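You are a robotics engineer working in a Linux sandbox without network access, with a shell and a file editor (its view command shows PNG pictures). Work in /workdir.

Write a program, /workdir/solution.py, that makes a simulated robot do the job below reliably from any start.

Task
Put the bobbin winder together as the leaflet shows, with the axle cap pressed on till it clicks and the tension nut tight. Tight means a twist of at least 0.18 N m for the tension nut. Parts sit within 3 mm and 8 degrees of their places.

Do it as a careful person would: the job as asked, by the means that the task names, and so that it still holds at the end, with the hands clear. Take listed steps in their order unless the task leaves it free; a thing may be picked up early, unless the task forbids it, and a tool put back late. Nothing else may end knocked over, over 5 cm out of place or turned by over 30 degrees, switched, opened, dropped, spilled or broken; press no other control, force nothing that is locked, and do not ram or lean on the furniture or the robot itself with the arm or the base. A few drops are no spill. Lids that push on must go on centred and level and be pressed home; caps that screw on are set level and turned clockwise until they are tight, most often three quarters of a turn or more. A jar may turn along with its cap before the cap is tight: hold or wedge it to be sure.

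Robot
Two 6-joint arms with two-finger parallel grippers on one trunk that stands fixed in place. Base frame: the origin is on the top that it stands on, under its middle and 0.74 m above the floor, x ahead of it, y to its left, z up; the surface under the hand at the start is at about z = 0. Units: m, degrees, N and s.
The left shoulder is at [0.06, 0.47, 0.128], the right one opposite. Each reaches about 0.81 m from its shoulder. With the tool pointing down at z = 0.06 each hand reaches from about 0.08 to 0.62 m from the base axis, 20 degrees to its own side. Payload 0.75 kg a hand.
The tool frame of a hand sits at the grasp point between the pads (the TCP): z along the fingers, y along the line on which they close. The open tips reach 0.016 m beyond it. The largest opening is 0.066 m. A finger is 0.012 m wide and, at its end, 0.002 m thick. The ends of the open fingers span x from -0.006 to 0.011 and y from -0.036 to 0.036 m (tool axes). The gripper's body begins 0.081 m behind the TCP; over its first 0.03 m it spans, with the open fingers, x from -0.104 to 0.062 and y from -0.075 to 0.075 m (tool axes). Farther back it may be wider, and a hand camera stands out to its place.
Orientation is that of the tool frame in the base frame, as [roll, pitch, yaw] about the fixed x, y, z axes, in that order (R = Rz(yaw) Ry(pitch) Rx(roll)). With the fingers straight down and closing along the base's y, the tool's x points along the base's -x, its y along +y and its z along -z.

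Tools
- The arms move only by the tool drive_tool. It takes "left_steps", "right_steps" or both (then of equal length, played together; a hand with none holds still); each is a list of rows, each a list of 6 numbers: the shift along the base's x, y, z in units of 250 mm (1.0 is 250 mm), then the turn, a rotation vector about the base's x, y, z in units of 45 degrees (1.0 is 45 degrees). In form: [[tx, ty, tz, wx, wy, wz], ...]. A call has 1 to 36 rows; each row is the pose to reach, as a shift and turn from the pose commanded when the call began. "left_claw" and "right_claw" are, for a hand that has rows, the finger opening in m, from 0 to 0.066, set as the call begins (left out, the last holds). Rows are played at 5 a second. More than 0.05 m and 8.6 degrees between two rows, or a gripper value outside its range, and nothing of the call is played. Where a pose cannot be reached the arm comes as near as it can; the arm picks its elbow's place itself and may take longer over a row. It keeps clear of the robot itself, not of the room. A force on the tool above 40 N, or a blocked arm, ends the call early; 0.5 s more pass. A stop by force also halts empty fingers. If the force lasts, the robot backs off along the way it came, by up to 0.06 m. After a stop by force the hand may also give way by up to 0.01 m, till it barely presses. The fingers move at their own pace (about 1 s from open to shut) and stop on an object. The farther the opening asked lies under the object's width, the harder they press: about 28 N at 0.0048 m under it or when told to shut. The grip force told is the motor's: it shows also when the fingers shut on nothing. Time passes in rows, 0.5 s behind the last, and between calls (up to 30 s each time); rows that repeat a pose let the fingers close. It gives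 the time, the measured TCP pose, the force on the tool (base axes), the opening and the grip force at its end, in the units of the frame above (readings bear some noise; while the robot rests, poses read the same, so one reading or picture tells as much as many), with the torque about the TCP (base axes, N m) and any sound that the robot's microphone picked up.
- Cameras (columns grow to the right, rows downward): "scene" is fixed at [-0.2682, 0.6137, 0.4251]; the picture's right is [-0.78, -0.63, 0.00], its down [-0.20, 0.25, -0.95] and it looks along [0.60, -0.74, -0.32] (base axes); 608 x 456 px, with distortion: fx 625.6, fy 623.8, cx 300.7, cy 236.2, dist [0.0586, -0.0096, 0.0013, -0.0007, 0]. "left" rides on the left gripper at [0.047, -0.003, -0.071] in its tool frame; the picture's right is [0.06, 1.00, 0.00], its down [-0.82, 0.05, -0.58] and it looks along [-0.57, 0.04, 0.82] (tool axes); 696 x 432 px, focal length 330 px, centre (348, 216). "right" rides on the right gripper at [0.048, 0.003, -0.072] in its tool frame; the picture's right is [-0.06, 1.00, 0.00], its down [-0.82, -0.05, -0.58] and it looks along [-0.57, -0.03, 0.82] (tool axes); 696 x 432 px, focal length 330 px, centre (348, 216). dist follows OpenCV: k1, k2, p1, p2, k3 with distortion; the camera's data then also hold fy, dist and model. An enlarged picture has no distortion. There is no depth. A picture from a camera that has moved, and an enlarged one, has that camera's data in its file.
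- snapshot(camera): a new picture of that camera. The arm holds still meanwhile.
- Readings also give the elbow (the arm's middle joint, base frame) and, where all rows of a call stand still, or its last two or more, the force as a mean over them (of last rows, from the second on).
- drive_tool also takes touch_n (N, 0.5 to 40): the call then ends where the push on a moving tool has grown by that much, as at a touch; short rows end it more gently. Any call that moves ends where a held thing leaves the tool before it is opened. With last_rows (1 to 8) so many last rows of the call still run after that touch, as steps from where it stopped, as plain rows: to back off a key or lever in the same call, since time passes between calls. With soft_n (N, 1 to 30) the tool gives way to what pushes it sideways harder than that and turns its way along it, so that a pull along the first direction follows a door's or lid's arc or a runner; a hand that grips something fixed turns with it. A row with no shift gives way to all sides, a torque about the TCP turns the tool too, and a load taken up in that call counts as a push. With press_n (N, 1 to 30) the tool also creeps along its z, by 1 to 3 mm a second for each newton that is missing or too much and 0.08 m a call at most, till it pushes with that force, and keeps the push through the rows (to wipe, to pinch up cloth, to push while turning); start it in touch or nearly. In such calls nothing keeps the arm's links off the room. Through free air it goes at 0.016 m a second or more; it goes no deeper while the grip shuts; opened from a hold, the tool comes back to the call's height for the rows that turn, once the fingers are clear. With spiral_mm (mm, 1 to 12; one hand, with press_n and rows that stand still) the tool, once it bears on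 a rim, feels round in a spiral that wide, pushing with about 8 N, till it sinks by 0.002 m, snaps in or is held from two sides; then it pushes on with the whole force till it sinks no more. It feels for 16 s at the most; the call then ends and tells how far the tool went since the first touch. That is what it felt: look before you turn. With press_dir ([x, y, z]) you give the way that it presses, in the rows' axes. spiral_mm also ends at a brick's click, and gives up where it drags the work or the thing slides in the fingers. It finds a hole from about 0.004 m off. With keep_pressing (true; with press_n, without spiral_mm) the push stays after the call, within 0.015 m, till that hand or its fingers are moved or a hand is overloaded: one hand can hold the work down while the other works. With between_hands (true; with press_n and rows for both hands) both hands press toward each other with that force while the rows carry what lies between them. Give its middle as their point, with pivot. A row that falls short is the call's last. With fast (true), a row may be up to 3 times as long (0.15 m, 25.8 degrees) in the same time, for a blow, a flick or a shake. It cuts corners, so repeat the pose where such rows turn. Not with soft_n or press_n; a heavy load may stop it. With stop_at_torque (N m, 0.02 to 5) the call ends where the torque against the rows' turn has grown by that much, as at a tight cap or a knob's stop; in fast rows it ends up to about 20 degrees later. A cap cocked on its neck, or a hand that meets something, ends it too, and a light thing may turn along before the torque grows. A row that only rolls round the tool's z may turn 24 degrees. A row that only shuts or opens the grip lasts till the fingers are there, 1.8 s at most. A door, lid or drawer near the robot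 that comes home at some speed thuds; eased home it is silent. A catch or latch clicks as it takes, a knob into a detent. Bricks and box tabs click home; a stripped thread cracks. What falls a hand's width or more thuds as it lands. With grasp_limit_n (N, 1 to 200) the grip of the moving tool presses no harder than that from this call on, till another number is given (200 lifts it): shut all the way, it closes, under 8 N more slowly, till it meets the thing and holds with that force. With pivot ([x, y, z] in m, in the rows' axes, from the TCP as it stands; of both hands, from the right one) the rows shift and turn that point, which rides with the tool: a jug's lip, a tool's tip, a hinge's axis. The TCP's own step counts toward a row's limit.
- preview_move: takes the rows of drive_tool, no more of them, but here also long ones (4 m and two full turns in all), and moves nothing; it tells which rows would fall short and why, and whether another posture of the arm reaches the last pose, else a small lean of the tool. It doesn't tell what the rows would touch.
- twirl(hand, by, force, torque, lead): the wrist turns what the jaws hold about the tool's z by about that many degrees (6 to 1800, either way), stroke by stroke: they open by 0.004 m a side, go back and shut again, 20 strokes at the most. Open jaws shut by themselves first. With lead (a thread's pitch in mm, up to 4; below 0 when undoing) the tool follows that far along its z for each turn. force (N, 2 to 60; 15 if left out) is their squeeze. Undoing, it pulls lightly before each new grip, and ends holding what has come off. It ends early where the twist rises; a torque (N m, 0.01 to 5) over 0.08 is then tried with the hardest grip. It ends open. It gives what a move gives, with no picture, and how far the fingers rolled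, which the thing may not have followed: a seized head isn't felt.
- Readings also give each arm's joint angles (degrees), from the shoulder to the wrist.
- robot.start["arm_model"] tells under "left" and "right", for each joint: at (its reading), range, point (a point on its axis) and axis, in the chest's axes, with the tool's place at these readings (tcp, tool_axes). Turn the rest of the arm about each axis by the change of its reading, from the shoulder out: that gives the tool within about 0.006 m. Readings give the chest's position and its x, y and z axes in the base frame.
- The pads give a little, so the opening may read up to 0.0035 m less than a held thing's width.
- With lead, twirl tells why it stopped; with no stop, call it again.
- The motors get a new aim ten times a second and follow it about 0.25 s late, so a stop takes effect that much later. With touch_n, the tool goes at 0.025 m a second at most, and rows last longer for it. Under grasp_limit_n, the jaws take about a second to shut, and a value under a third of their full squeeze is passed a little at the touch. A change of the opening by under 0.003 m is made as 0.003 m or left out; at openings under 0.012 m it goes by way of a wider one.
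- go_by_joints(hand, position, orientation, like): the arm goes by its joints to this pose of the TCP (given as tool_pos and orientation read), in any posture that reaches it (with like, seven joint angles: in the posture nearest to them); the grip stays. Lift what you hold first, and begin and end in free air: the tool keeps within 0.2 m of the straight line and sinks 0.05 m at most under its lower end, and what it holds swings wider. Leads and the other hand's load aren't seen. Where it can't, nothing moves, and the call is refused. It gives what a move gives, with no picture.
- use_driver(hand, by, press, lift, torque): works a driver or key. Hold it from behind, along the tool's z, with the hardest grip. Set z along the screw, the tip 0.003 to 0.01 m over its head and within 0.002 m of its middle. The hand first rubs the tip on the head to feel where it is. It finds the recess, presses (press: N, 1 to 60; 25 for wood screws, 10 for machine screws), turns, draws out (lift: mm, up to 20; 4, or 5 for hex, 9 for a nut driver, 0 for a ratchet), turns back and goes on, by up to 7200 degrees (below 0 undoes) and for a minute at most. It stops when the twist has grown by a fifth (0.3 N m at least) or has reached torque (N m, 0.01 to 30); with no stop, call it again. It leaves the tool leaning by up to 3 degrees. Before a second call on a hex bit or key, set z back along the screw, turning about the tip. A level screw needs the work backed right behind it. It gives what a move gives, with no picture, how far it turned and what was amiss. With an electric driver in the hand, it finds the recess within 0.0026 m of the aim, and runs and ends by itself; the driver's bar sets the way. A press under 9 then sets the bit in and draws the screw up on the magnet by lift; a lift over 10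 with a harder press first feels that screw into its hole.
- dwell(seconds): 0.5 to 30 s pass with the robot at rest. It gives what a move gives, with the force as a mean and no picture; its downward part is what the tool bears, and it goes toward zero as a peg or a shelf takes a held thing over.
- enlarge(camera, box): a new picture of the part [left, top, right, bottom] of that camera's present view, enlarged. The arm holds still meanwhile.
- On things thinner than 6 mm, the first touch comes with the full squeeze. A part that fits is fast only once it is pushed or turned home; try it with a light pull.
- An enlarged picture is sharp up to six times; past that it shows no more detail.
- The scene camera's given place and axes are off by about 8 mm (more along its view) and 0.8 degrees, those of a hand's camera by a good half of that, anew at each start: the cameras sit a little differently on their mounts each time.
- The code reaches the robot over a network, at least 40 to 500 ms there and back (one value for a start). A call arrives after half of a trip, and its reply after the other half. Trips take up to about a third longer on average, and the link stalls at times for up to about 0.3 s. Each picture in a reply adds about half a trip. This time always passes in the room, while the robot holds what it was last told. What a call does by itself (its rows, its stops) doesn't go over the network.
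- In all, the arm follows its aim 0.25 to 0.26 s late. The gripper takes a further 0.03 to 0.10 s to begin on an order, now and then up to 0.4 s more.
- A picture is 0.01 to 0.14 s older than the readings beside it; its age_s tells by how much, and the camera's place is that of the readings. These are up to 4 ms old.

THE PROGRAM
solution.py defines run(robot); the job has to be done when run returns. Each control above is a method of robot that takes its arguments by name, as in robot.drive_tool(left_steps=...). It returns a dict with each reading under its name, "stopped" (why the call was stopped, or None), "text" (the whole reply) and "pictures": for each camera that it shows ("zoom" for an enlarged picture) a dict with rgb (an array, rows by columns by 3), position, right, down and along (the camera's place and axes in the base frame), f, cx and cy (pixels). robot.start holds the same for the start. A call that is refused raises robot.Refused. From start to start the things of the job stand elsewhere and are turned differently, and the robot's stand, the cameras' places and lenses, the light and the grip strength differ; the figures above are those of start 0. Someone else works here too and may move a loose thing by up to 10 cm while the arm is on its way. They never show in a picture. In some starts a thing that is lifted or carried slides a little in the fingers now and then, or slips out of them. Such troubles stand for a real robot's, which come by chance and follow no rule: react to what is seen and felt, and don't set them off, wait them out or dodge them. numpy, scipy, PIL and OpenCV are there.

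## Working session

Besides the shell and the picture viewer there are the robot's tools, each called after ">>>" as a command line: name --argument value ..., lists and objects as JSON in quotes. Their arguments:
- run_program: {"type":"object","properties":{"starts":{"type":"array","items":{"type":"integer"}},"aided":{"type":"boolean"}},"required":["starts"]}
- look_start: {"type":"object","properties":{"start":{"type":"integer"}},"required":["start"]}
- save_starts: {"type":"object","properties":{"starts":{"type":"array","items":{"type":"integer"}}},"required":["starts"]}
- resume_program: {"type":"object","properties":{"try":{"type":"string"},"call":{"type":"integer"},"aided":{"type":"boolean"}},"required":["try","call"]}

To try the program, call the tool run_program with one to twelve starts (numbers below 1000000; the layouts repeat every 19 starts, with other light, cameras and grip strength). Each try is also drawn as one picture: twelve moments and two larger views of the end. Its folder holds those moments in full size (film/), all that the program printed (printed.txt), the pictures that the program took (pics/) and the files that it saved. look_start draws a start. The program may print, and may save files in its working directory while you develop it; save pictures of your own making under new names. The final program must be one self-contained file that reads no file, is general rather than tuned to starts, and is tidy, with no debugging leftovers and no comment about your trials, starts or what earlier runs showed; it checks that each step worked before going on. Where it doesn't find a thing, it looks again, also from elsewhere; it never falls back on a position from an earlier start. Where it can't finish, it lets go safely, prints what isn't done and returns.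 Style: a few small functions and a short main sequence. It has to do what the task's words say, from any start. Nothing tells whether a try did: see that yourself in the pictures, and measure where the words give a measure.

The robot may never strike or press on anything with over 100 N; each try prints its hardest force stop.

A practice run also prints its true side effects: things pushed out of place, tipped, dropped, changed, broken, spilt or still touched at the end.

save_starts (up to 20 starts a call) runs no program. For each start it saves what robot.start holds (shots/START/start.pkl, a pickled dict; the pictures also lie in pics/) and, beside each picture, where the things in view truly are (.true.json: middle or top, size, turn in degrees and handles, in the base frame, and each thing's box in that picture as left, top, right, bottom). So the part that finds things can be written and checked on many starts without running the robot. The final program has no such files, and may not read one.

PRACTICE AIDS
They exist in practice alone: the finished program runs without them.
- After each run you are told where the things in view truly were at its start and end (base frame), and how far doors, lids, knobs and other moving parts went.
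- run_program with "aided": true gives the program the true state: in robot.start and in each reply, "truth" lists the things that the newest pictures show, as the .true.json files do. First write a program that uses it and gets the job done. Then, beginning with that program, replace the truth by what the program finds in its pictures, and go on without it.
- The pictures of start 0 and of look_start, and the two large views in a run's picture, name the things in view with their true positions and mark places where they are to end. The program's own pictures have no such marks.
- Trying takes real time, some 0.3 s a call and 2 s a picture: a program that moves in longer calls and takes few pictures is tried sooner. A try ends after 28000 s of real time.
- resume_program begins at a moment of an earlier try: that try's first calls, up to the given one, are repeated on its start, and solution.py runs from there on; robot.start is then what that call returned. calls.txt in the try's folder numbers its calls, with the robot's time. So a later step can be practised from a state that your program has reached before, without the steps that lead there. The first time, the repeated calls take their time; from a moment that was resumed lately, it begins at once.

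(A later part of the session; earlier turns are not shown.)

>>> run_program --starts '[83,85,86,87,88,89,90,94,96,97,95,101]'

```text
start 83: the program ran to its end; ended at 1258 s after 657 calls; force stops 0; side effects: none; picture: runs/035_start83/film.png
truly, at the start (base frame, m): winder base middle [0.292, -0.072, 0.042], turned -90.0 degrees; crank wheel middle [0.363, -0.283, 0.027], turned 46.0 degrees; tyred spindle middle [0.077, -0.25, 0.021], turned -156.0 degrees; brass bobbin middle [0.222, -0.242, 0.02], turned -90.0 degrees; tension disc middle [0.292, 0.178, 0.016], turned -90.0 degrees; tension disc middle [0.292, 0.108, 0.016], turned -90.0 degrees; spool felt middle [0.367, 0.178, 0.017], turned -90.0 degrees; thread spool middle [0.416, -0.091, 0.034], turned 83.0 degrees; axle cap middle [0.183, -0.094, 0.014], turned 99.0 degrees; tension nut middle [0.447, -0.048, 0.014], turned -3.0 degrees; bobbin winder board middle [0.292, -0.072, 0.009], turned -90.0 degrees; bobbin winder leaflet middle [0.579, -0.072, 0.133], turned -89.0 degrees; blue toddler t-shirt middle [0.339, -0.556, 0.032], its own corners (two of the hem, then the upper outer ends) [[0.418, -0.551, 0.001], [0.346, -0.56, 0.001], [0.29, -0.458, 0.001], [0.394, -0.633, 0.001]], the middle of its top edge [0.255, -0.533, 0.005], 20% lying open
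truly, at the end (base frame, m): winder base middle [0.292, -0.072, 0.042], turned -90.0 degrees; crank wheel middle [0.292, -0.124, 0.051], turned -90.0 degrees; tyred spindle middle [0.292, -0.066, 0.051], turned -156.0 degrees; brass bobbin middle [0.292, -0.066, 0.062], turned -78.0 degrees; tension disc middle [0.261, -0.009, 0.046], turned 85.0 degrees; tension disc middle [0.26, -0.009, 0.05], turned 84.0 degrees; spool felt middle [0.325, 0.006, 0.029], turned -178.0 degrees; thread spool middle [0.324, 0.007, 0.059], turned 26.0 degrees; axle cap middle [0.292, -0.124, 0.069], turned 173.0 degrees; tension nut middle [0.261, -0.009, 0.059], turned -51.0 degrees; blue toddler t-shirt middle [0.339, -0.556, 0.032], its own corners (two of the hem, then the upper outer ends) [[0.418, -0.551, 0.001], [0.346, -0.56, 0.001], [0.29, -0.458, 0.001], [0.394, -0.633, 0.001]], the middle of its top edge [0.255, -0.533, 0.005], 20% lying open; bobbin winder board middle [0.292, -0.071, 0.009], turned -90.0 degrees; bobbin winder leaflet middle [0.579, -0.072, 0.133], turned -89.0 degrees
the tension nut is not where it was; trying again
the tension nut is not where it was; trying again
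the winder base was not found; trying again
The bobbin winder is put together.

start 85: the program ran to its end; ended at 894 s after 498 calls; force stops 0; side effects: none; picture: runs/035_start85/film.png
truly, at the start (base frame, m): winder base middle [0.256, 0.064, 0.042], turned 18.0 degrees; crank wheel middle [0.339, -0.189, 0.027], turned -70.0 degrees; tyred spindle middle [0.089, -0.017, 0.027], turned 143.0 degrees; brass bobbin middle [0.168, -0.151, 0.02], turned -89.0 degrees; tension disc middle [0.234, 0.27, 0.016], turned -89.0 degrees; tension disc middle [0.234, 0.2, 0.016], turned -89.0 degrees; spool felt middle [0.309, 0.271, 0.017], turned -89.0 degrees; thread spool middle [0.309, -0.091, 0.034], turned -68.0 degrees; axle cap middle [0.098, -0.147, 0.014], turned -129.0 degrees; tension nut middle [0.162, 0.292, 0.014], turned 15.0 degrees; bobbin winder board middle [0.236, 0.02, 0.009], turned -89.0 degrees; bobbin winder leaflet middle [0.535, 0.115, 0.133], turned -90.0 degrees
truly, at the end (base frame, m): winder base middle [0.256, 0.064, 0.042], turned 18.0 degrees; crank wheel middle [0.306, 0.08, 0.051], turned 18.0 degrees; tyred spindle middle [0.25, 0.062, 0.051], turned 115.0 degrees; brass bobbin middle [0.251, 0.062, 0.062], turned 146.0 degrees; tension disc middle [0.207, 0.015, 0.05], turned -33.0 degrees; tension disc middle [0.207, 0.015, 0.046], turned -105.0 degrees; spool felt middle [0.172, 0.071, 0.029], turned -86.0 degrees; thread spool middle [0.172, 0.07, 0.059], turned -136.0 degrees; axle cap middle [0.306, 0.08, 0.069], turned 98.0 degrees; tension nut middle [0.207, 0.015, 0.059], turned 59.0 degrees; blue toddler t-shirt middle [0.289, -0.456, 0.032], its own corners (two of the hem, then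 the upper outer ends) [[0.368, -0.452, 0.001], [0.296, -0.46, 0.001], [0.24, -0.358, 0.001], [0.344, -0.533, 0.001]], the middle of its top edge [0.205, -0.433, 0.005], 20% lying open; bobbin winder leaflet middle [0.535, 0.115, 0.133], turned -90.0 degrees; bobbin winder board middle [0.236, 0.02, 0.009], turned -89.0 degrees
The bobbin winder is put together.

start 86: the program ran to its end; ended at 997 s after 608 calls; force stops 0; side effects: none; picture: runs/035_start86/film.png
truly, at the start (base frame, m): winder base middle [0.205, 0.015, 0.042], turned -24.0 degrees; crank wheel middle [0.33, -0.166, 0.027], turned -90.0 degrees; tyred spindle middle [0.158, -0.306, 0.027], turned 177.0 degrees; brass bobbin middle [0.172, -0.192, 0.02], turned -90.0 degrees; tension disc middle [0.242, 0.228, 0.016], turned -90.0 degrees; tension disc middle [0.242, 0.158, 0.016], turned -90.0 degrees; spool felt middle [0.317, 0.228, 0.017], turned -90.0 degrees; thread spool middle [0.383, 0.031, 0.034], turned 10.0 degrees; axle cap middle [0.082, -0.215, 0.014], turned -168.0 degrees; tension nut middle [0.183, 0.316, 0.008], turned 147.0 degrees; bobbin winder leaflet middle [0.53, -0.002, 0.133], turned -88.0 degrees; bobbin winder board middle [0.242, -0.022, 0.009], turned -90.0 degrees; blue toddler t-shirt middle [0.289, -0.506, 0.032], its own corners (two of the hem, then the upper outer ends) [[0.368, -0.502, 0.001], [0.296, -0.51, 0.001], [0.24, -0.408, 0.001], [0.344, -0.583, 0.001]], the middle of its top edge [0.205, -0.483, 0.005], 20% lying open
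truly, at the end (base frame, m): winder base middle [0.204, 0.015, 0.042], turned -27.0 degrees; crank wheel middle [0.251, -0.008, 0.051], turned -21.0 degrees; tyred spindle middle [0.199, 0.018, 0.051], turned 170.0 degrees; brass bobbin middle [0.199, 0.017, 0.062], turned -160.0 degrees; tension disc middle [0.134, 0.014, 0.05], turned 123.0 degrees; tension disc middle [0.134, 0.014, 0.046], turned -32.0 degrees; spool felt middle [0.149, 0.078, 0.029], turned -24.0 degrees; thread spool middle [0.15, 0.079, 0.059], turned 161.0 degrees; axle cap middle [0.251, -0.008, 0.069], turned 23.0 degrees; tension nut middle [0.135, 0.015, 0.059], turned -152.0 degrees; blue toddler t-shirt middle [0.289, -0.506, 0.032], its own corners (two of the hem, then the upper outer ends) [[0.368, -0.502, 0.001], [0.296, -0.51, 0.001], [0.24, -0.408, 0.001], [0.344, -0.583, 0.001]], the middle of its top edge [0.205, -0.483, 0.005], 20% lying open; bobbin winder board middle [0.242, -0.026, 0.009], turned -90.0 degrees
The bobbin winder is put together.

start 87: the program ran to its end; ended at 824 s after 519 calls; force stops 0; side effects: none; picture: runs/035_start87/film.png
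truly, at the start (base frame, m): winder base middle [0.242, 0.028, 0.042], turned -90.0 degrees; crank wheel middle [0.342, -0.187, 0.027], turned -56.0 degrees; tyred spindle middle [0.089, -0.215, 0.027], turned 106.0 degrees; tension disc middle [0.242, 0.278, 0.016], turned -90.0 degrees; tension disc middle [0.242, 0.208, 0.016], turned -90.0 degrees; spool felt middle [0.317, 0.278, 0.017], turned -90.0 degrees; thread spool middle [0.356, 0.106, 0.034], turned -110.0 degrees; tension nut middle [0.266, 0.352, 0.008], turned 102.0 degrees; bobbin winder board middle [0.242, 0.028, 0.009], turned -90.0 degrees; bobbin winder leaflet middle [0.526, 0.051, 0.133], turned -91.0 degrees; blue toddler t-shirt middle [0.289, -0.456, 0.032], its own corners (two of the hem, then the upper outer ends) [[0.368, -0.452, 0.001], [0.296, -0.46, 0.001], [0.24, -0.358, 0.001], [0.344, -0.533, 0.001]], the middle of its top edge [0.205, -0.433, 0.005], 20% lying open
truly, at the end (base frame, m): winder base middle [0.243, 0.029, 0.042], turned -91.0 degrees; crank wheel middle [0.242, -0.023, 0.051], turned -92.0 degrees; tyred spindle middle [0.243, 0.035, 0.051], turned 104.0 degrees; brass bobbin middle [0.243, 0.036, 0.062], turned 180.0 degrees; tension disc middle [0.212, 0.091, 0.05], turned -63.0 degrees; tension disc middle [0.212, 0.091, 0.046], turned -99.0 degrees; spool felt middle [0.277, 0.106, 0.029], turned 162.0 degrees; thread spool middle [0.277, 0.106, 0.059], turned -156.0 degrees; axle cap middle [0.242, -0.023, 0.069], turned -57.0 degrees; tension nut middle [0.212, 0.092, 0.059], turned 82.0 degrees; blue toddler t-shirt middle [0.289, -0.456, 0.032], its own corners (two of the hem, then the upper outer ends) [[0.368, -0.452, 0.001], [0.296, -0.46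, 0.001], [0.24, -0.358, 0.001], [0.344, -0.533, 0.001]], the middle of its top edge [0.205, -0.433, 0.005], 20% lying open; bobbin winder leaflet middle [0.526, 0.051, 0.133], turned -91.0 degrees; bobbin winder board middle [0.243, 0.027, 0.009], turned -90.0 degrees
The bobbin winder is put together.

start 88: the program ran to its end; ended at 1153 s after 594 calls; force stops 0; side effects: none; picture: runs/035_start88/film.png
truly, at the start (base frame, m): winder base middle [0.311, 0.035, 0.042], turned 164.0 degrees; crank wheel middle [0.431, -0.25, 0.027], turned 161.0 degrees; tyred spindle middle [0.227, -0.25, 0.027], turned 162.0 degrees; brass bobbin middle [0.272, -0.192, 0.02], turned -90.0 degrees; tension disc middle [0.342, 0.228, 0.016], turned -90.0 degrees; tension disc middle [0.342, 0.158, 0.016], turned -90.0 degrees; spool felt middle [0.417, 0.228, 0.017], turned -90.0 degrees; thread spool middle [0.48, 0.106, 0.034], turned -169.0 degrees; axle cap middle [0.102, -0.049, 0.008], turned -178.0 degrees; tension nut middle [0.288, 0.27, 0.014], turned 64.0 degrees; bobbin winder board middle [0.342, -0.022, 0.009], turned -90.0 degrees; bobbin winder leaflet middle [0.622, -0.022, 0.133], turned -90.0 degrees; blue toddler t-shirt middle [0.389, -0.506, 0.032], its own corners (two of the hem, then the upper outer ends) [[0.468, -0.501, 0.001], [0.396, -0.51, 0.001], [0.34, -0.408, 0.001], [0.444, -0.583, 0.001]], the middle of its top edge [0.305, -0.483, 0.005], 20% lying open
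truly, at the end (base frame, m): winder base middle [0.311, 0.036, 0.042], turned 165.0 degrees; crank wheel middle [0.261, 0.049, 0.051], turned 162.0 degrees; tyred spindle middle [0.317, 0.035, 0.051], turned 25.0 degrees; brass bobbin middle [0.317, 0.035, 0.062], turned 68.0 degrees; tension disc middle [0.379, 0.051, 0.046], turned -57.0 degrees; tension disc middle [0.379, 0.052, 0.05], turned -51.0 degrees; spool felt middle [0.379, -0.014, 0.029], turned 32.0 degrees; thread spool middle [0.379, -0.014, 0.059], turned 144.0 degrees; axle cap middle [0.261, 0.049, 0.069], turned 153.0 degrees; tension nut middle [0.379, 0.052, 0.059], turned -85.0 degrees; blue toddler t-shirt middle [0.389, -0.506, 0.032], its own corners (two of the hem, then the upper outer ends) [[0.468, -0.501, 0.001], [0.396, -0.51, 0.001], [0.34, -0.408, 0.001], [0.444, -0.583, 0.001]], the middle of its top edge [0.305, -0.483, 0.005], 20% lying open; bobbin winder board middle [0.343, -0.023, 0.009], turned -90.0 degrees
The bobbin winder is put together.

start 89: the program ran to its end; ended at 979 s after 525 calls; force stops 0; side effects: none; picture: runs/035_start89/film.png
truly, at the start (base frame, m): winder base middle [0.232, -0.002, 0.042], turned 179.0 degrees; crank wheel middle [0.362, -0.236, 0.027], turned 143.0 degrees; tyred spindle middle [0.146, -0.187, 0.027], turned -166.0 degrees; brass bobbin middle [0.222, -0.192, 0.02], turned -90.0 degrees; tension disc middle [0.292, 0.228, 0.016], turned -90.0 degrees; tension disc middle [0.292, 0.158, 0.016], turned -90.0 degrees; spool felt middle [0.367, 0.228, 0.017], turned -90.0 degrees; thread spool middle [0.399, 0.047, 0.034], turned -63.0 degrees; axle cap middle [0.041, -0.154, 0.008], turned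 153.0 degrees; tension nut middle [0.213, 0.099, 0.014], turned -1.0 degrees; bobbin winder board middle [0.292, -0.022, 0.009], turned -90.0 degrees; bobbin winder leaflet middle [0.58, -0.01, 0.133], turned -89.0 degrees; blue toddler t-shirt middle [0.339, -0.506, 0.032], its own corners (two of the hem, then the upper outer ends) [[0.418, -0.501, 0.001], [0.346, -0.51, 0.001], [0.29, -0.408, 0.001], [0.394, -0.583, 0.001]], the middle of its top edge [0.255, -0.483, 0.005], 20% lying open
truly, at the end (base frame, m): winder base middle [0.232, -0.001, 0.042], turned 180.0 degrees; crank wheel middle [0.18, -0.001, 0.051], turned 180.0 degrees; tyred spindle middle [0.238, -0.001, 0.051], turned -134.0 degrees; brass bobbin middle [0.239, -0.001, 0.062], turned -69.0 degrees; tension disc middle [0.294, 0.031, 0.05], turned 169.0 degrees; tension disc middle [0.295, 0.031, 0.046], turned 179.0 degrees; spool felt middle [0.31, -0.033, 0.029], turned -132.0 degrees; thread spool middle [0.31, -0.033, 0.059], turned -114.0 degrees; axle cap middle [0.18, -0.001, 0.069], turned -179.0 degrees; tension nut middle [0.294, 0.031, 0.059], turned -98.0 degrees; blue toddler t-shirt middle [0.339, -0.506, 0.032], its own corners (two of the hem, then the upper outer ends) [[0.418, -0.501, 0.001], [0.346, -0.51, 0.001], [0.29, -0.408, 0.001], [0.394, -0.583, 0.001]], the middle of its top edge [0.255, -0.483, 0.005], 20% lying open; bobbin winder board middle [0.292, -0.022, 0.009], turned -90.0 degrees
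the axle cap did not click; trying again
The bobbin winder is put together.

start 90: the program ran to its end; ended at 1184 s after 639 calls; force stops 0; side effects: none; picture: runs/035_start90/film.png
truly, at the start (base frame, m): winder base middle [0.415, 0.042, 0.042], turned 83.0 degrees; crank wheel middle [0.412, -0.183, 0.027], turned -131.0 degrees; tyred spindle middle [0.161, -0.105, 0.021], turned 116.0 degrees; brass bobbin middle [0.272, -0.142, 0.02], turned -90.0 degrees; tension disc middle [0.342, 0.278, 0.016], turned -90.0 degrees; tension disc middle [0.342, 0.208, 0.016], turned -90.0 degrees; spool felt middle [0.417, 0.278, 0.017], turned -90.0 degrees; thread spool middle [0.298, 0.135, 0.034], turned -21.0 degrees; axle cap middle [0.25, -0.016, 0.014], turned -143.0 degrees; tension nut middle [0.243, 0.097, 0.014], turned -53.0 degrees; bobbin winder board middle [0.342, 0.028, 0.009], turned -90.0 degrees; bobbin winder leaflet middle [0.622, 0.028, 0.133], turned -90.0 degrees
truly, at the end (base frame, m): winder base middle [0.414, 0.041, 0.042], turned 81.0 degrees; crank wheel middle [0.422, 0.093, 0.051], turned 38.0 degrees; tyred spindle middle [0.413, 0.035, 0.051], turned -72.0 degrees; brass bobbin middle [0.413, 0.035, 0.062], turned 93.0 degrees; tension disc middle [0.436, -0.024, 0.05], turned 59.0 degrees; tension disc middle [0.436, -0.025, 0.046], turned -57.0 degrees; spool felt middle [0.371, -0.03, 0.029], turned 105.0 degrees; thread spool middle [0.37, -0.03, 0.059], turned 135.0 degrees; axle cap middle [0.422, 0.093, 0.069], turned -139.0 degrees; tension nut middle [0.436, -0.025, 0.059], turned -116.0 degrees; blue toddler t-shirt middle [0.389, -0.456, 0.032], its own corners (two of the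 hem, then the upper outer ends) [[0.468, -0.451, 0.001], [0.396, -0.46, 0.001], [0.34, -0.358, 0.001], [0.444, -0.533, 0.001]], the middle of its top edge [0.305, -0.433, 0.005], 20% lying open; bobbin winder board middle [0.343, 0.029, 0.009], turned -90.0 degrees
The bobbin winder is put together.

start 94: the program ran to its end; ended at 817 s after 538 calls; force stops 0; side effects: none; picture: runs/035_start94/film.png
truly, at the start (base frame, m): winder base middle [0.292, 0.028, 0.042], turned -90.0 degrees; crank wheel middle [0.364, -0.164, 0.027], turned 74.0 degrees; tyred spindle middle [0.236, -0.212, 0.027], turned 105.0 degrees; brass bobbin middle [0.222, -0.142, 0.02], turned -90.0 degrees; tension disc middle [0.292, 0.278, 0.016], turned -90.0 degrees; tension disc middle [0.292, 0.208, 0.016], turned -90.0 degrees; spool felt middle [0.367, 0.278, 0.017], turned -90.0 degrees; thread spool middle [0.417, 0.156, 0.034], turned 148.0 degrees; axle cap middle [0.109, -0.104, 0.008], turned 63.0 degrees; tension nut middle [0.14, 0.142, 0.014], turned 7.0 degrees; bobbin winder board middle [0.292, 0.028, 0.009], turned -90.0 degrees; bobbin winder leaflet middle [0.576, 0.034, 0.133], turned -89.0 degrees; blue toddler t-shirt middle [0.339, -0.456, 0.032], its own corners (two of the hem, then the upper outer ends) [[0.418, -0.452, 0.001], [0.346, -0.46, 0.001], [0.29, -0.358, 0.001], [0.394, -0.533, 0.001]], the middle of its top edge [0.255, -0.433, 0.005], 20% lying open
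truly, at the end (base frame, m): winder base middle [0.292, 0.028, 0.042], turned -90.0 degrees; crank wheel middle [0.292, -0.025, 0.051], turned -90.0 degrees; tyred spindle middle [0.292, 0.033, 0.051], turned -122.0 degrees; brass bobbin middle [0.292, 0.033, 0.062], turned -177.0 degrees; tension disc middle [0.261, 0.089, 0.05], turned -90.0 degrees; tension disc middle [0.261, 0.089, 0.046], turned -92.0 degrees; spool felt middle [0.324, 0.105, 0.029], turned -61.0 degrees; thread spool middle [0.325, 0.106, 0.059], turned 126.0 degrees; axle cap middle [0.292, -0.024, 0.069], turned 172.0 degrees; tension nut middle [0.26, 0.09, 0.059], turned -81.0 degrees; blue toddler t-shirt middle [0.339, -0.456, 0.032], its own corners (two of the hem, then the upper outer ends) [[0.418, -0.452, 0.001], [0.346, -0.46, 0.001], [0.29, -0.358, 0.001], [0.394, -0.533, 0.001]], the middle of its top edge [0.255, -0.433, 0.005], 20% lying open; bobbin winder board middle [0.292, 0.028, 0.009], turned -90.0 degrees
The bobbin winder is put together.

start 96: the program ran to its end; ended at 876 s after 566 calls; force stops 0; side effects: none; picture: runs/035_start96/film.png
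truly, at the start (base frame, m): winder base middle [0.242, -0.022, 0.042], turned -90.0 degrees; crank wheel middle [0.359, -0.246, 0.027], turned 90.0 degrees; tyred spindle middle [0.145, -0.077, 0.027], turned 100.0 degrees; brass bobbin middle [0.172, -0.192, 0.02], turned -90.0 degrees; tension disc middle [0.242, 0.228, 0.016], turned -90.0 degrees; tension disc middle [0.242, 0.158, 0.016], turned -90.0 degrees; spool felt middle [0.317, 0.228, 0.017], turned -90.0 degrees; thread spool middle [0.347, -0.081, 0.034], turned 79.0 degrees; tension nut middle [0.062, 0.077, 0.008], turned -168.0 degrees; bobbin winder leaflet middle [0.524, -0.022, 0.133], turned -89.0 degrees; bobbin winder board middle [0.242, -0.022, 0.009], turned -90.0 degrees
truly, at the end (base frame, m): winder base middle [0.243, -0.021, 0.042], turned -91.0 degrees; crank wheel middle [0.242, -0.073, 0.051], turned -87.0 degrees; tyred spindle middle [0.243, -0.015, 0.051], turned 117.0 degrees; brass bobbin middle [0.244, -0.015, 0.062], turned 151.0 degrees; tension disc middle [0.212, 0.041, 0.05], turned -105.0 degrees; tension disc middle [0.213, 0.042, 0.046], turned -133.0 degrees; spool felt middle [0.277, 0.057, 0.029], turned 180.0 degrees; thread spool middle [0.277, 0.056, 0.059], turned -39.0 degrees; axle cap middle [0.242, -0.073, 0.069], turned -43.0 degrees; tension nut middle [0.212, 0.042, 0.059], turned 175.0 degrees; blue toddler t-shirt middle [0.289, -0.506, 0.032], its own corners (two of the hem, then the upper outer ends) [[0.368, -0.502, 0.001], [0.296, -0.51, 0.001], [0.24, -0.408, 0.001], [0.344, -0.583, 0.001]], the middle of its top edge [0.205, -0.483, 0.005], 20% lying open; bobbin winder board middle [0.242, -0.023, 0.009], turned -90.0 degrees; bobbin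 winder leaflet middle [0.524, -0.022, 0.133], turned -89.0 degrees
the left arm was stopped: stopped in row 6 (left hand): the held thing left the tool; the commanded pose is now the measured one; trying again
The bobbin winder is put together.

start 97: the program ran to its end; ended at 1181 s after 518 calls; force stops 0; side effects: none; picture: runs/035_start97/film.png
truly, at the start (base frame, m): winder base middle [0.283, -0.104, 0.042], turned -179.0 degrees; crank wheel middle [0.287, -0.232, 0.027], turned -90.0 degrees; tyred spindle middle [0.136, -0.029, 0.027], turned 124.0 degrees; brass bobbin middle [0.172, -0.192, 0.02], turned -90.0 degrees; tension disc middle [0.242, 0.228, 0.016], turned -90.0 degrees; tension disc middle [0.242, 0.158, 0.016], turned -90.0 degrees; spool felt middle [0.317, 0.228, 0.017], turned -90.0 degrees; thread spool middle [0.329, 0.084, 0.034], turned 60.0 degrees; axle cap middle [0.108, -0.347, 0.008], turned 93.0 degrees; tension nut middle [0.112, 0.108, 0.014], turned -122.0 degrees; bobbin winder leaflet middle [0.523, 0.038, 0.133], turned -91.0 degrees; bobbin winder board middle [0.242, -0.022, 0.009], turned -90.0 degrees; blue toddler t-shirt middle [0.289, -0.506, 0.032], its own corners (two of the hem, then the upper outer ends) [[0.368, -0.502, 0.001], [0.296, -0.51, 0.001], [0.24, -0.408, 0.001], [0.344, -0.583, 0.001]], the middle of its top edge [0.205, -0.483, 0.005], 20% lying open
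truly, at the end (base frame, m): winder base middle [0.283, -0.104, 0.042], turned -179.0 degrees; crank wheel middle [0.231, -0.105, 0.051], turned 179.0 degrees; tyred spindle middle [0.289, -0.104, 0.051], turned 66.0 degrees; brass bobbin middle [0.172, -0.192, 0.02], turned -90.0 degrees; tension disc middle [0.242, 0.228, 0.016], turned -90.0 degrees; tension disc middle [0.344, -0.07, 0.046], turned 120.0 degrees; spool felt middle [0.317, 0.228, 0.017], turned -90.0 degrees; thread spool middle [0.329, 0.084, 0.034], turned 60.0 degrees; axle cap middle [0.231, -0.105, 0.07], turned 65.0 degrees; tension nut middle [0.112, 0.108, 0.014], turned -122.0 degrees; blue toddler t-shirt middle [0.289, -0.506, 0.032], its own corners (two of the hem, then the upper outer ends) [[0.368, -0.502, 0.001], [0.296, -0.51, 0.001], [0.24, -0.408, 0.001], [0.344, -0.583, 0.001]], the middle of its top edge [0.205, -0.483, 0.005], 20% lying open; bobbin winder leaflet middle [0.523, 0.038, 0.133], turned -91.0 degrees; bobbin winder board middle [0.242, -0.022, 0.009], turned -90.0 degrees
no hand can take the second tension disc; trying again
no hand can take the second tension disc; trying again
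the winder base was not found; trying again
no hand can take the second tension disc; trying again
no hand can take the second tension disc; trying again
the winder base was not found; trying again
no hand can take the second tension disc; trying again
the second tension disc is not where it was; trying again
the winder base was not found; trying again
no hand can take the second tension disc; trying again
Stopped: the second tension disc could not be fitted. Not done: second tension disc, tension nut, bobbin, spool felt, thread spool.

start 95: the program ran to its end; ended at 1117 s after 595 calls; force stops 0; side effects: none; picture: runs/035_start95/film.png
truly, at the start (base frame, m): winder base middle [0.233, -0.012, 0.042], turned 132.0 degrees; crank wheel middle [0.364, -0.224, 0.027], turned -129.0 degrees; tyred spindle middle [0.268, -0.295, 0.027], turned 55.0 degrees; brass bobbin middle [0.219, -0.2, 0.02], turned -89.0 degrees; tension disc middle [0.28, 0.221, 0.016], turned -89.0 degrees; tension disc middle [0.281, 0.151, 0.016], turned -89.0 degrees; spool felt middle [0.355, 0.223, 0.017], turned -89.0 degrees; thread spool middle [0.401, 0.021, 0.034], turned -130.0 degrees; axle cap middle [0.128, -0.238, 0.014], turned 19.0 degrees; tension nut middle [0.388, 0.303, 0.008], turned 83.0 degrees; bobbin winder board middle [0.285, -0.029, 0.009], turned -89.0 degrees; bobbin winder leaflet middle [0.578, -0.042, 0.133], turned -88.0 degrees; blue toddler t-shirt middle [0.339, -0.506, 0.032], its own corners (two of the hem, then the upper outer ends) [[0.418, -0.502, 0.001], [0.346, -0.51, 0.001], [0.29, -0.408, 0.001], [0.394, -0.583, 0.001]], the middle of its top edge [0.255, -0.483, 0.005], 20% lying open
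truly, at the end (base frame, m): winder base middle [0.232, -0.012, 0.042], turned 132.0 degrees; crank wheel middle [0.198, 0.027, 0.051], turned 129.0 degrees; tyred spindle middle [0.237, -0.017, 0.051], turned 55.0 degrees; brass bobbin middle [0.236, -0.016, 0.062], turned 34.0 degrees; tension disc middle [0.297, -0.038, 0.05], turned 124.0 degrees; tension disc middle [0.297, -0.037, 0.046], turned -78.0 degrees; spool felt middle [0.261, -0.092, 0.029], turned 43.0 degrees; thread spool middle [0.26, -0.092, 0.059], turned -174.0 degrees; axle cap middle [0.198, 0.027, 0.07], turned -59.0 degrees; tension nut middle [0.298, -0.037, 0.059], turned -50.0 degrees; blue toddler t-shirt middle [0.339, -0.506, 0.032], its own corners (two of the hem, then the upper outer ends) [[0.418, -0.502, 0.001], [0.346, -0.51, 0.001], [0.29, -0.408, 0.001], [0.394, -0.583, 0.001]], the middle of its top edge [0.255, -0.483, 0.005], 20% lying open; bobbin winder board middle [0.285, -0.028, 0.009], turned -89.0 degrees
The bobbin winder is put together.

start 101: the program ran to its end; ended at 1095 s after 544 calls; force stops 0; side effects: none; picture: runs/035_start101/film.png
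truly, at the start (base frame, m): winder base middle [0.243, -0.056, 0.042], turned -90.0 degrees; crank wheel middle [0.275, -0.272, 0.027], turned -112.0 degrees; tyred spindle middle [0.118, -0.183, 0.027], turned -38.0 degrees; brass bobbin middle [0.173, -0.226, 0.02], turned -90.0 degrees; tension disc middle [0.243, 0.194, 0.016], turned -90.0 degrees; tension disc middle [0.243, 0.124, 0.016], turned -90.0 degrees; spool felt middle [0.318, 0.194, 0.017], turned -90.0 degrees; thread spool middle [0.366, -0.01, 0.034], turned 92.0 degrees; axle cap middle [0.111, -0.317, 0.014], turned 5.0 degrees; tension nut middle [0.386, 0.233, 0.014], turned -49.0 degrees; bobbin winder board middle [0.243, -0.056, 0.009], turned -90.0 degrees; bobbin winder leaflet middle [0.532, -0.004, 0.133], turned -89.0 degrees; blue toddler t-shirt middle [0.289, -0.556, 0.032], its own corners (two of the hem, then the upper outer ends) [[0.368, -0.552, 0.001], [0.296, -0.56, 0.001], [0.24, -0.458, 0.001], [0.344, -0.633, 0.001]], the middle of its top edge [0.205, -0.533, 0.005], 20% lying open
truly, at the end (base frame, m): winder base middle [0.243, -0.056, 0.042], turned -90.0 degrees; crank wheel middle [0.243, -0.108, 0.051], turned -92.0 degrees; tyred spindle middle [0.243, -0.05, 0.051], turned -39.0 degrees; brass bobbin middle [0.243, -0.05, 0.062], turned -78.0 degrees; tension disc middle [0.211, 0.005, 0.046], turned -80.0 degrees; tension disc middle [0.211, 0.005, 0.05], turned -80.0 degrees; spool felt middle [0.275, 0.022, 0.029], turned -176.0 degrees; thread spool middle [0.275, 0.022, 0.059], turned 51.0 degrees; axle cap middle [0.243, -0.109, 0.07], turned 67.0 degrees; tension nut middle [0.211, 0.006, 0.059], turned -115.0 degrees; blue toddler t-shirt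 middle [0.289, -0.556, 0.032], its own corners (two of the hem, then the upper outer ends) [[0.368, -0.552, 0.001], [0.296, -0.56, 0.001], [0.24, -0.458, 0.001], [0.344, -0.633, 0.001]], the middle of its top edge [0.205, -0.533, 0.005], 20% lying open; bobbin winder board middle [0.243, -0.056, 0.009], turned -90.0 degrees
the right arm was stopped: stopped in row 4 (right hand): the held thing left the tool; the commanded pose is now the measured one; trying again
the axle cap is not where it was; trying again
The bobbin winder is put together.
```

```bash
cd /workdir && ls && wc -l src/*.py && ls runs | tail -15 && cat runs/035_start97/printed.txt | head -40
```

```text
X.pkl
X12.pkl
X2.pkl
an10.py
an10b.py
an11.py
an12.py
an12b.py
an20.py
an21.py
an22.py
an23.py
an30.py
an31.py
build.py
calls.py
cover.py
cover2.py
cover3.py
det0.py
det1.py
det2.py
det3.py
det4.py
det5.py
det6.py
dev.py
devtail.py
e1.py
e2.py
e3.py
e4.py
ed.py
eng0.py
extra.py
grid.py
heard.py
id0.py
id1.py
id2.py
kin0.py
lay.py
lib0.py
main_aided.py
main_drop.py
main_servo.py
main_survey.py
main_t.py
main_t2.py
main_t3.py
mbase.py
mbase2.py
mfing.py
mfing2.py
mont.py
mpart.py
nut.py
pics
plot.py
rep.py
runs
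shots
showfits.py
slides.py
solution.py
src
src_bak1
src_bak2
src_bak3
start0
stats.py
sv.py
t1.py
t10.py
t11.py
t12.py
t2.py
t3.py
t4.py
t5.py
t6.py
t7.py
t8.py
t9.py
truthp.py
v
   99 src/a_head.py
   89 src/b_model.py
  370 src/c_vision.py
  235 src/d_arm.py
  128 src/e_bench.py
   88 src/f_survey.py
  190 src/g_find.py
  171 src/h_plan.py
  178 src/i_work.py
   83 src/j_steps.py
   16 src/z_run.py
 1647 total
034_start82
034_start83
034_start84
035_start101
035_start83
035_start85
035_start86
035_start87
035_start88
035_start89
035_start90
035_start94
035_start95
035_start96
035_start97
no hand can take the second tension disc; trying again
no hand can take the second tension disc; trying again
the winder base was not found; trying again
no hand can take the second tension disc; trying again
no hand can take the second tension disc; trying again
the winder base was not found; trying again
no hand can take the second tension disc; trying again
the second tension disc is not where it was; trying again
the winder base was not found; trying again
no hand can take the second tension disc; trying again
Stopped: the second tension disc could not be fitted. Not done: second tension disc, tension nut, bobbin, spool felt, thread spool.
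```

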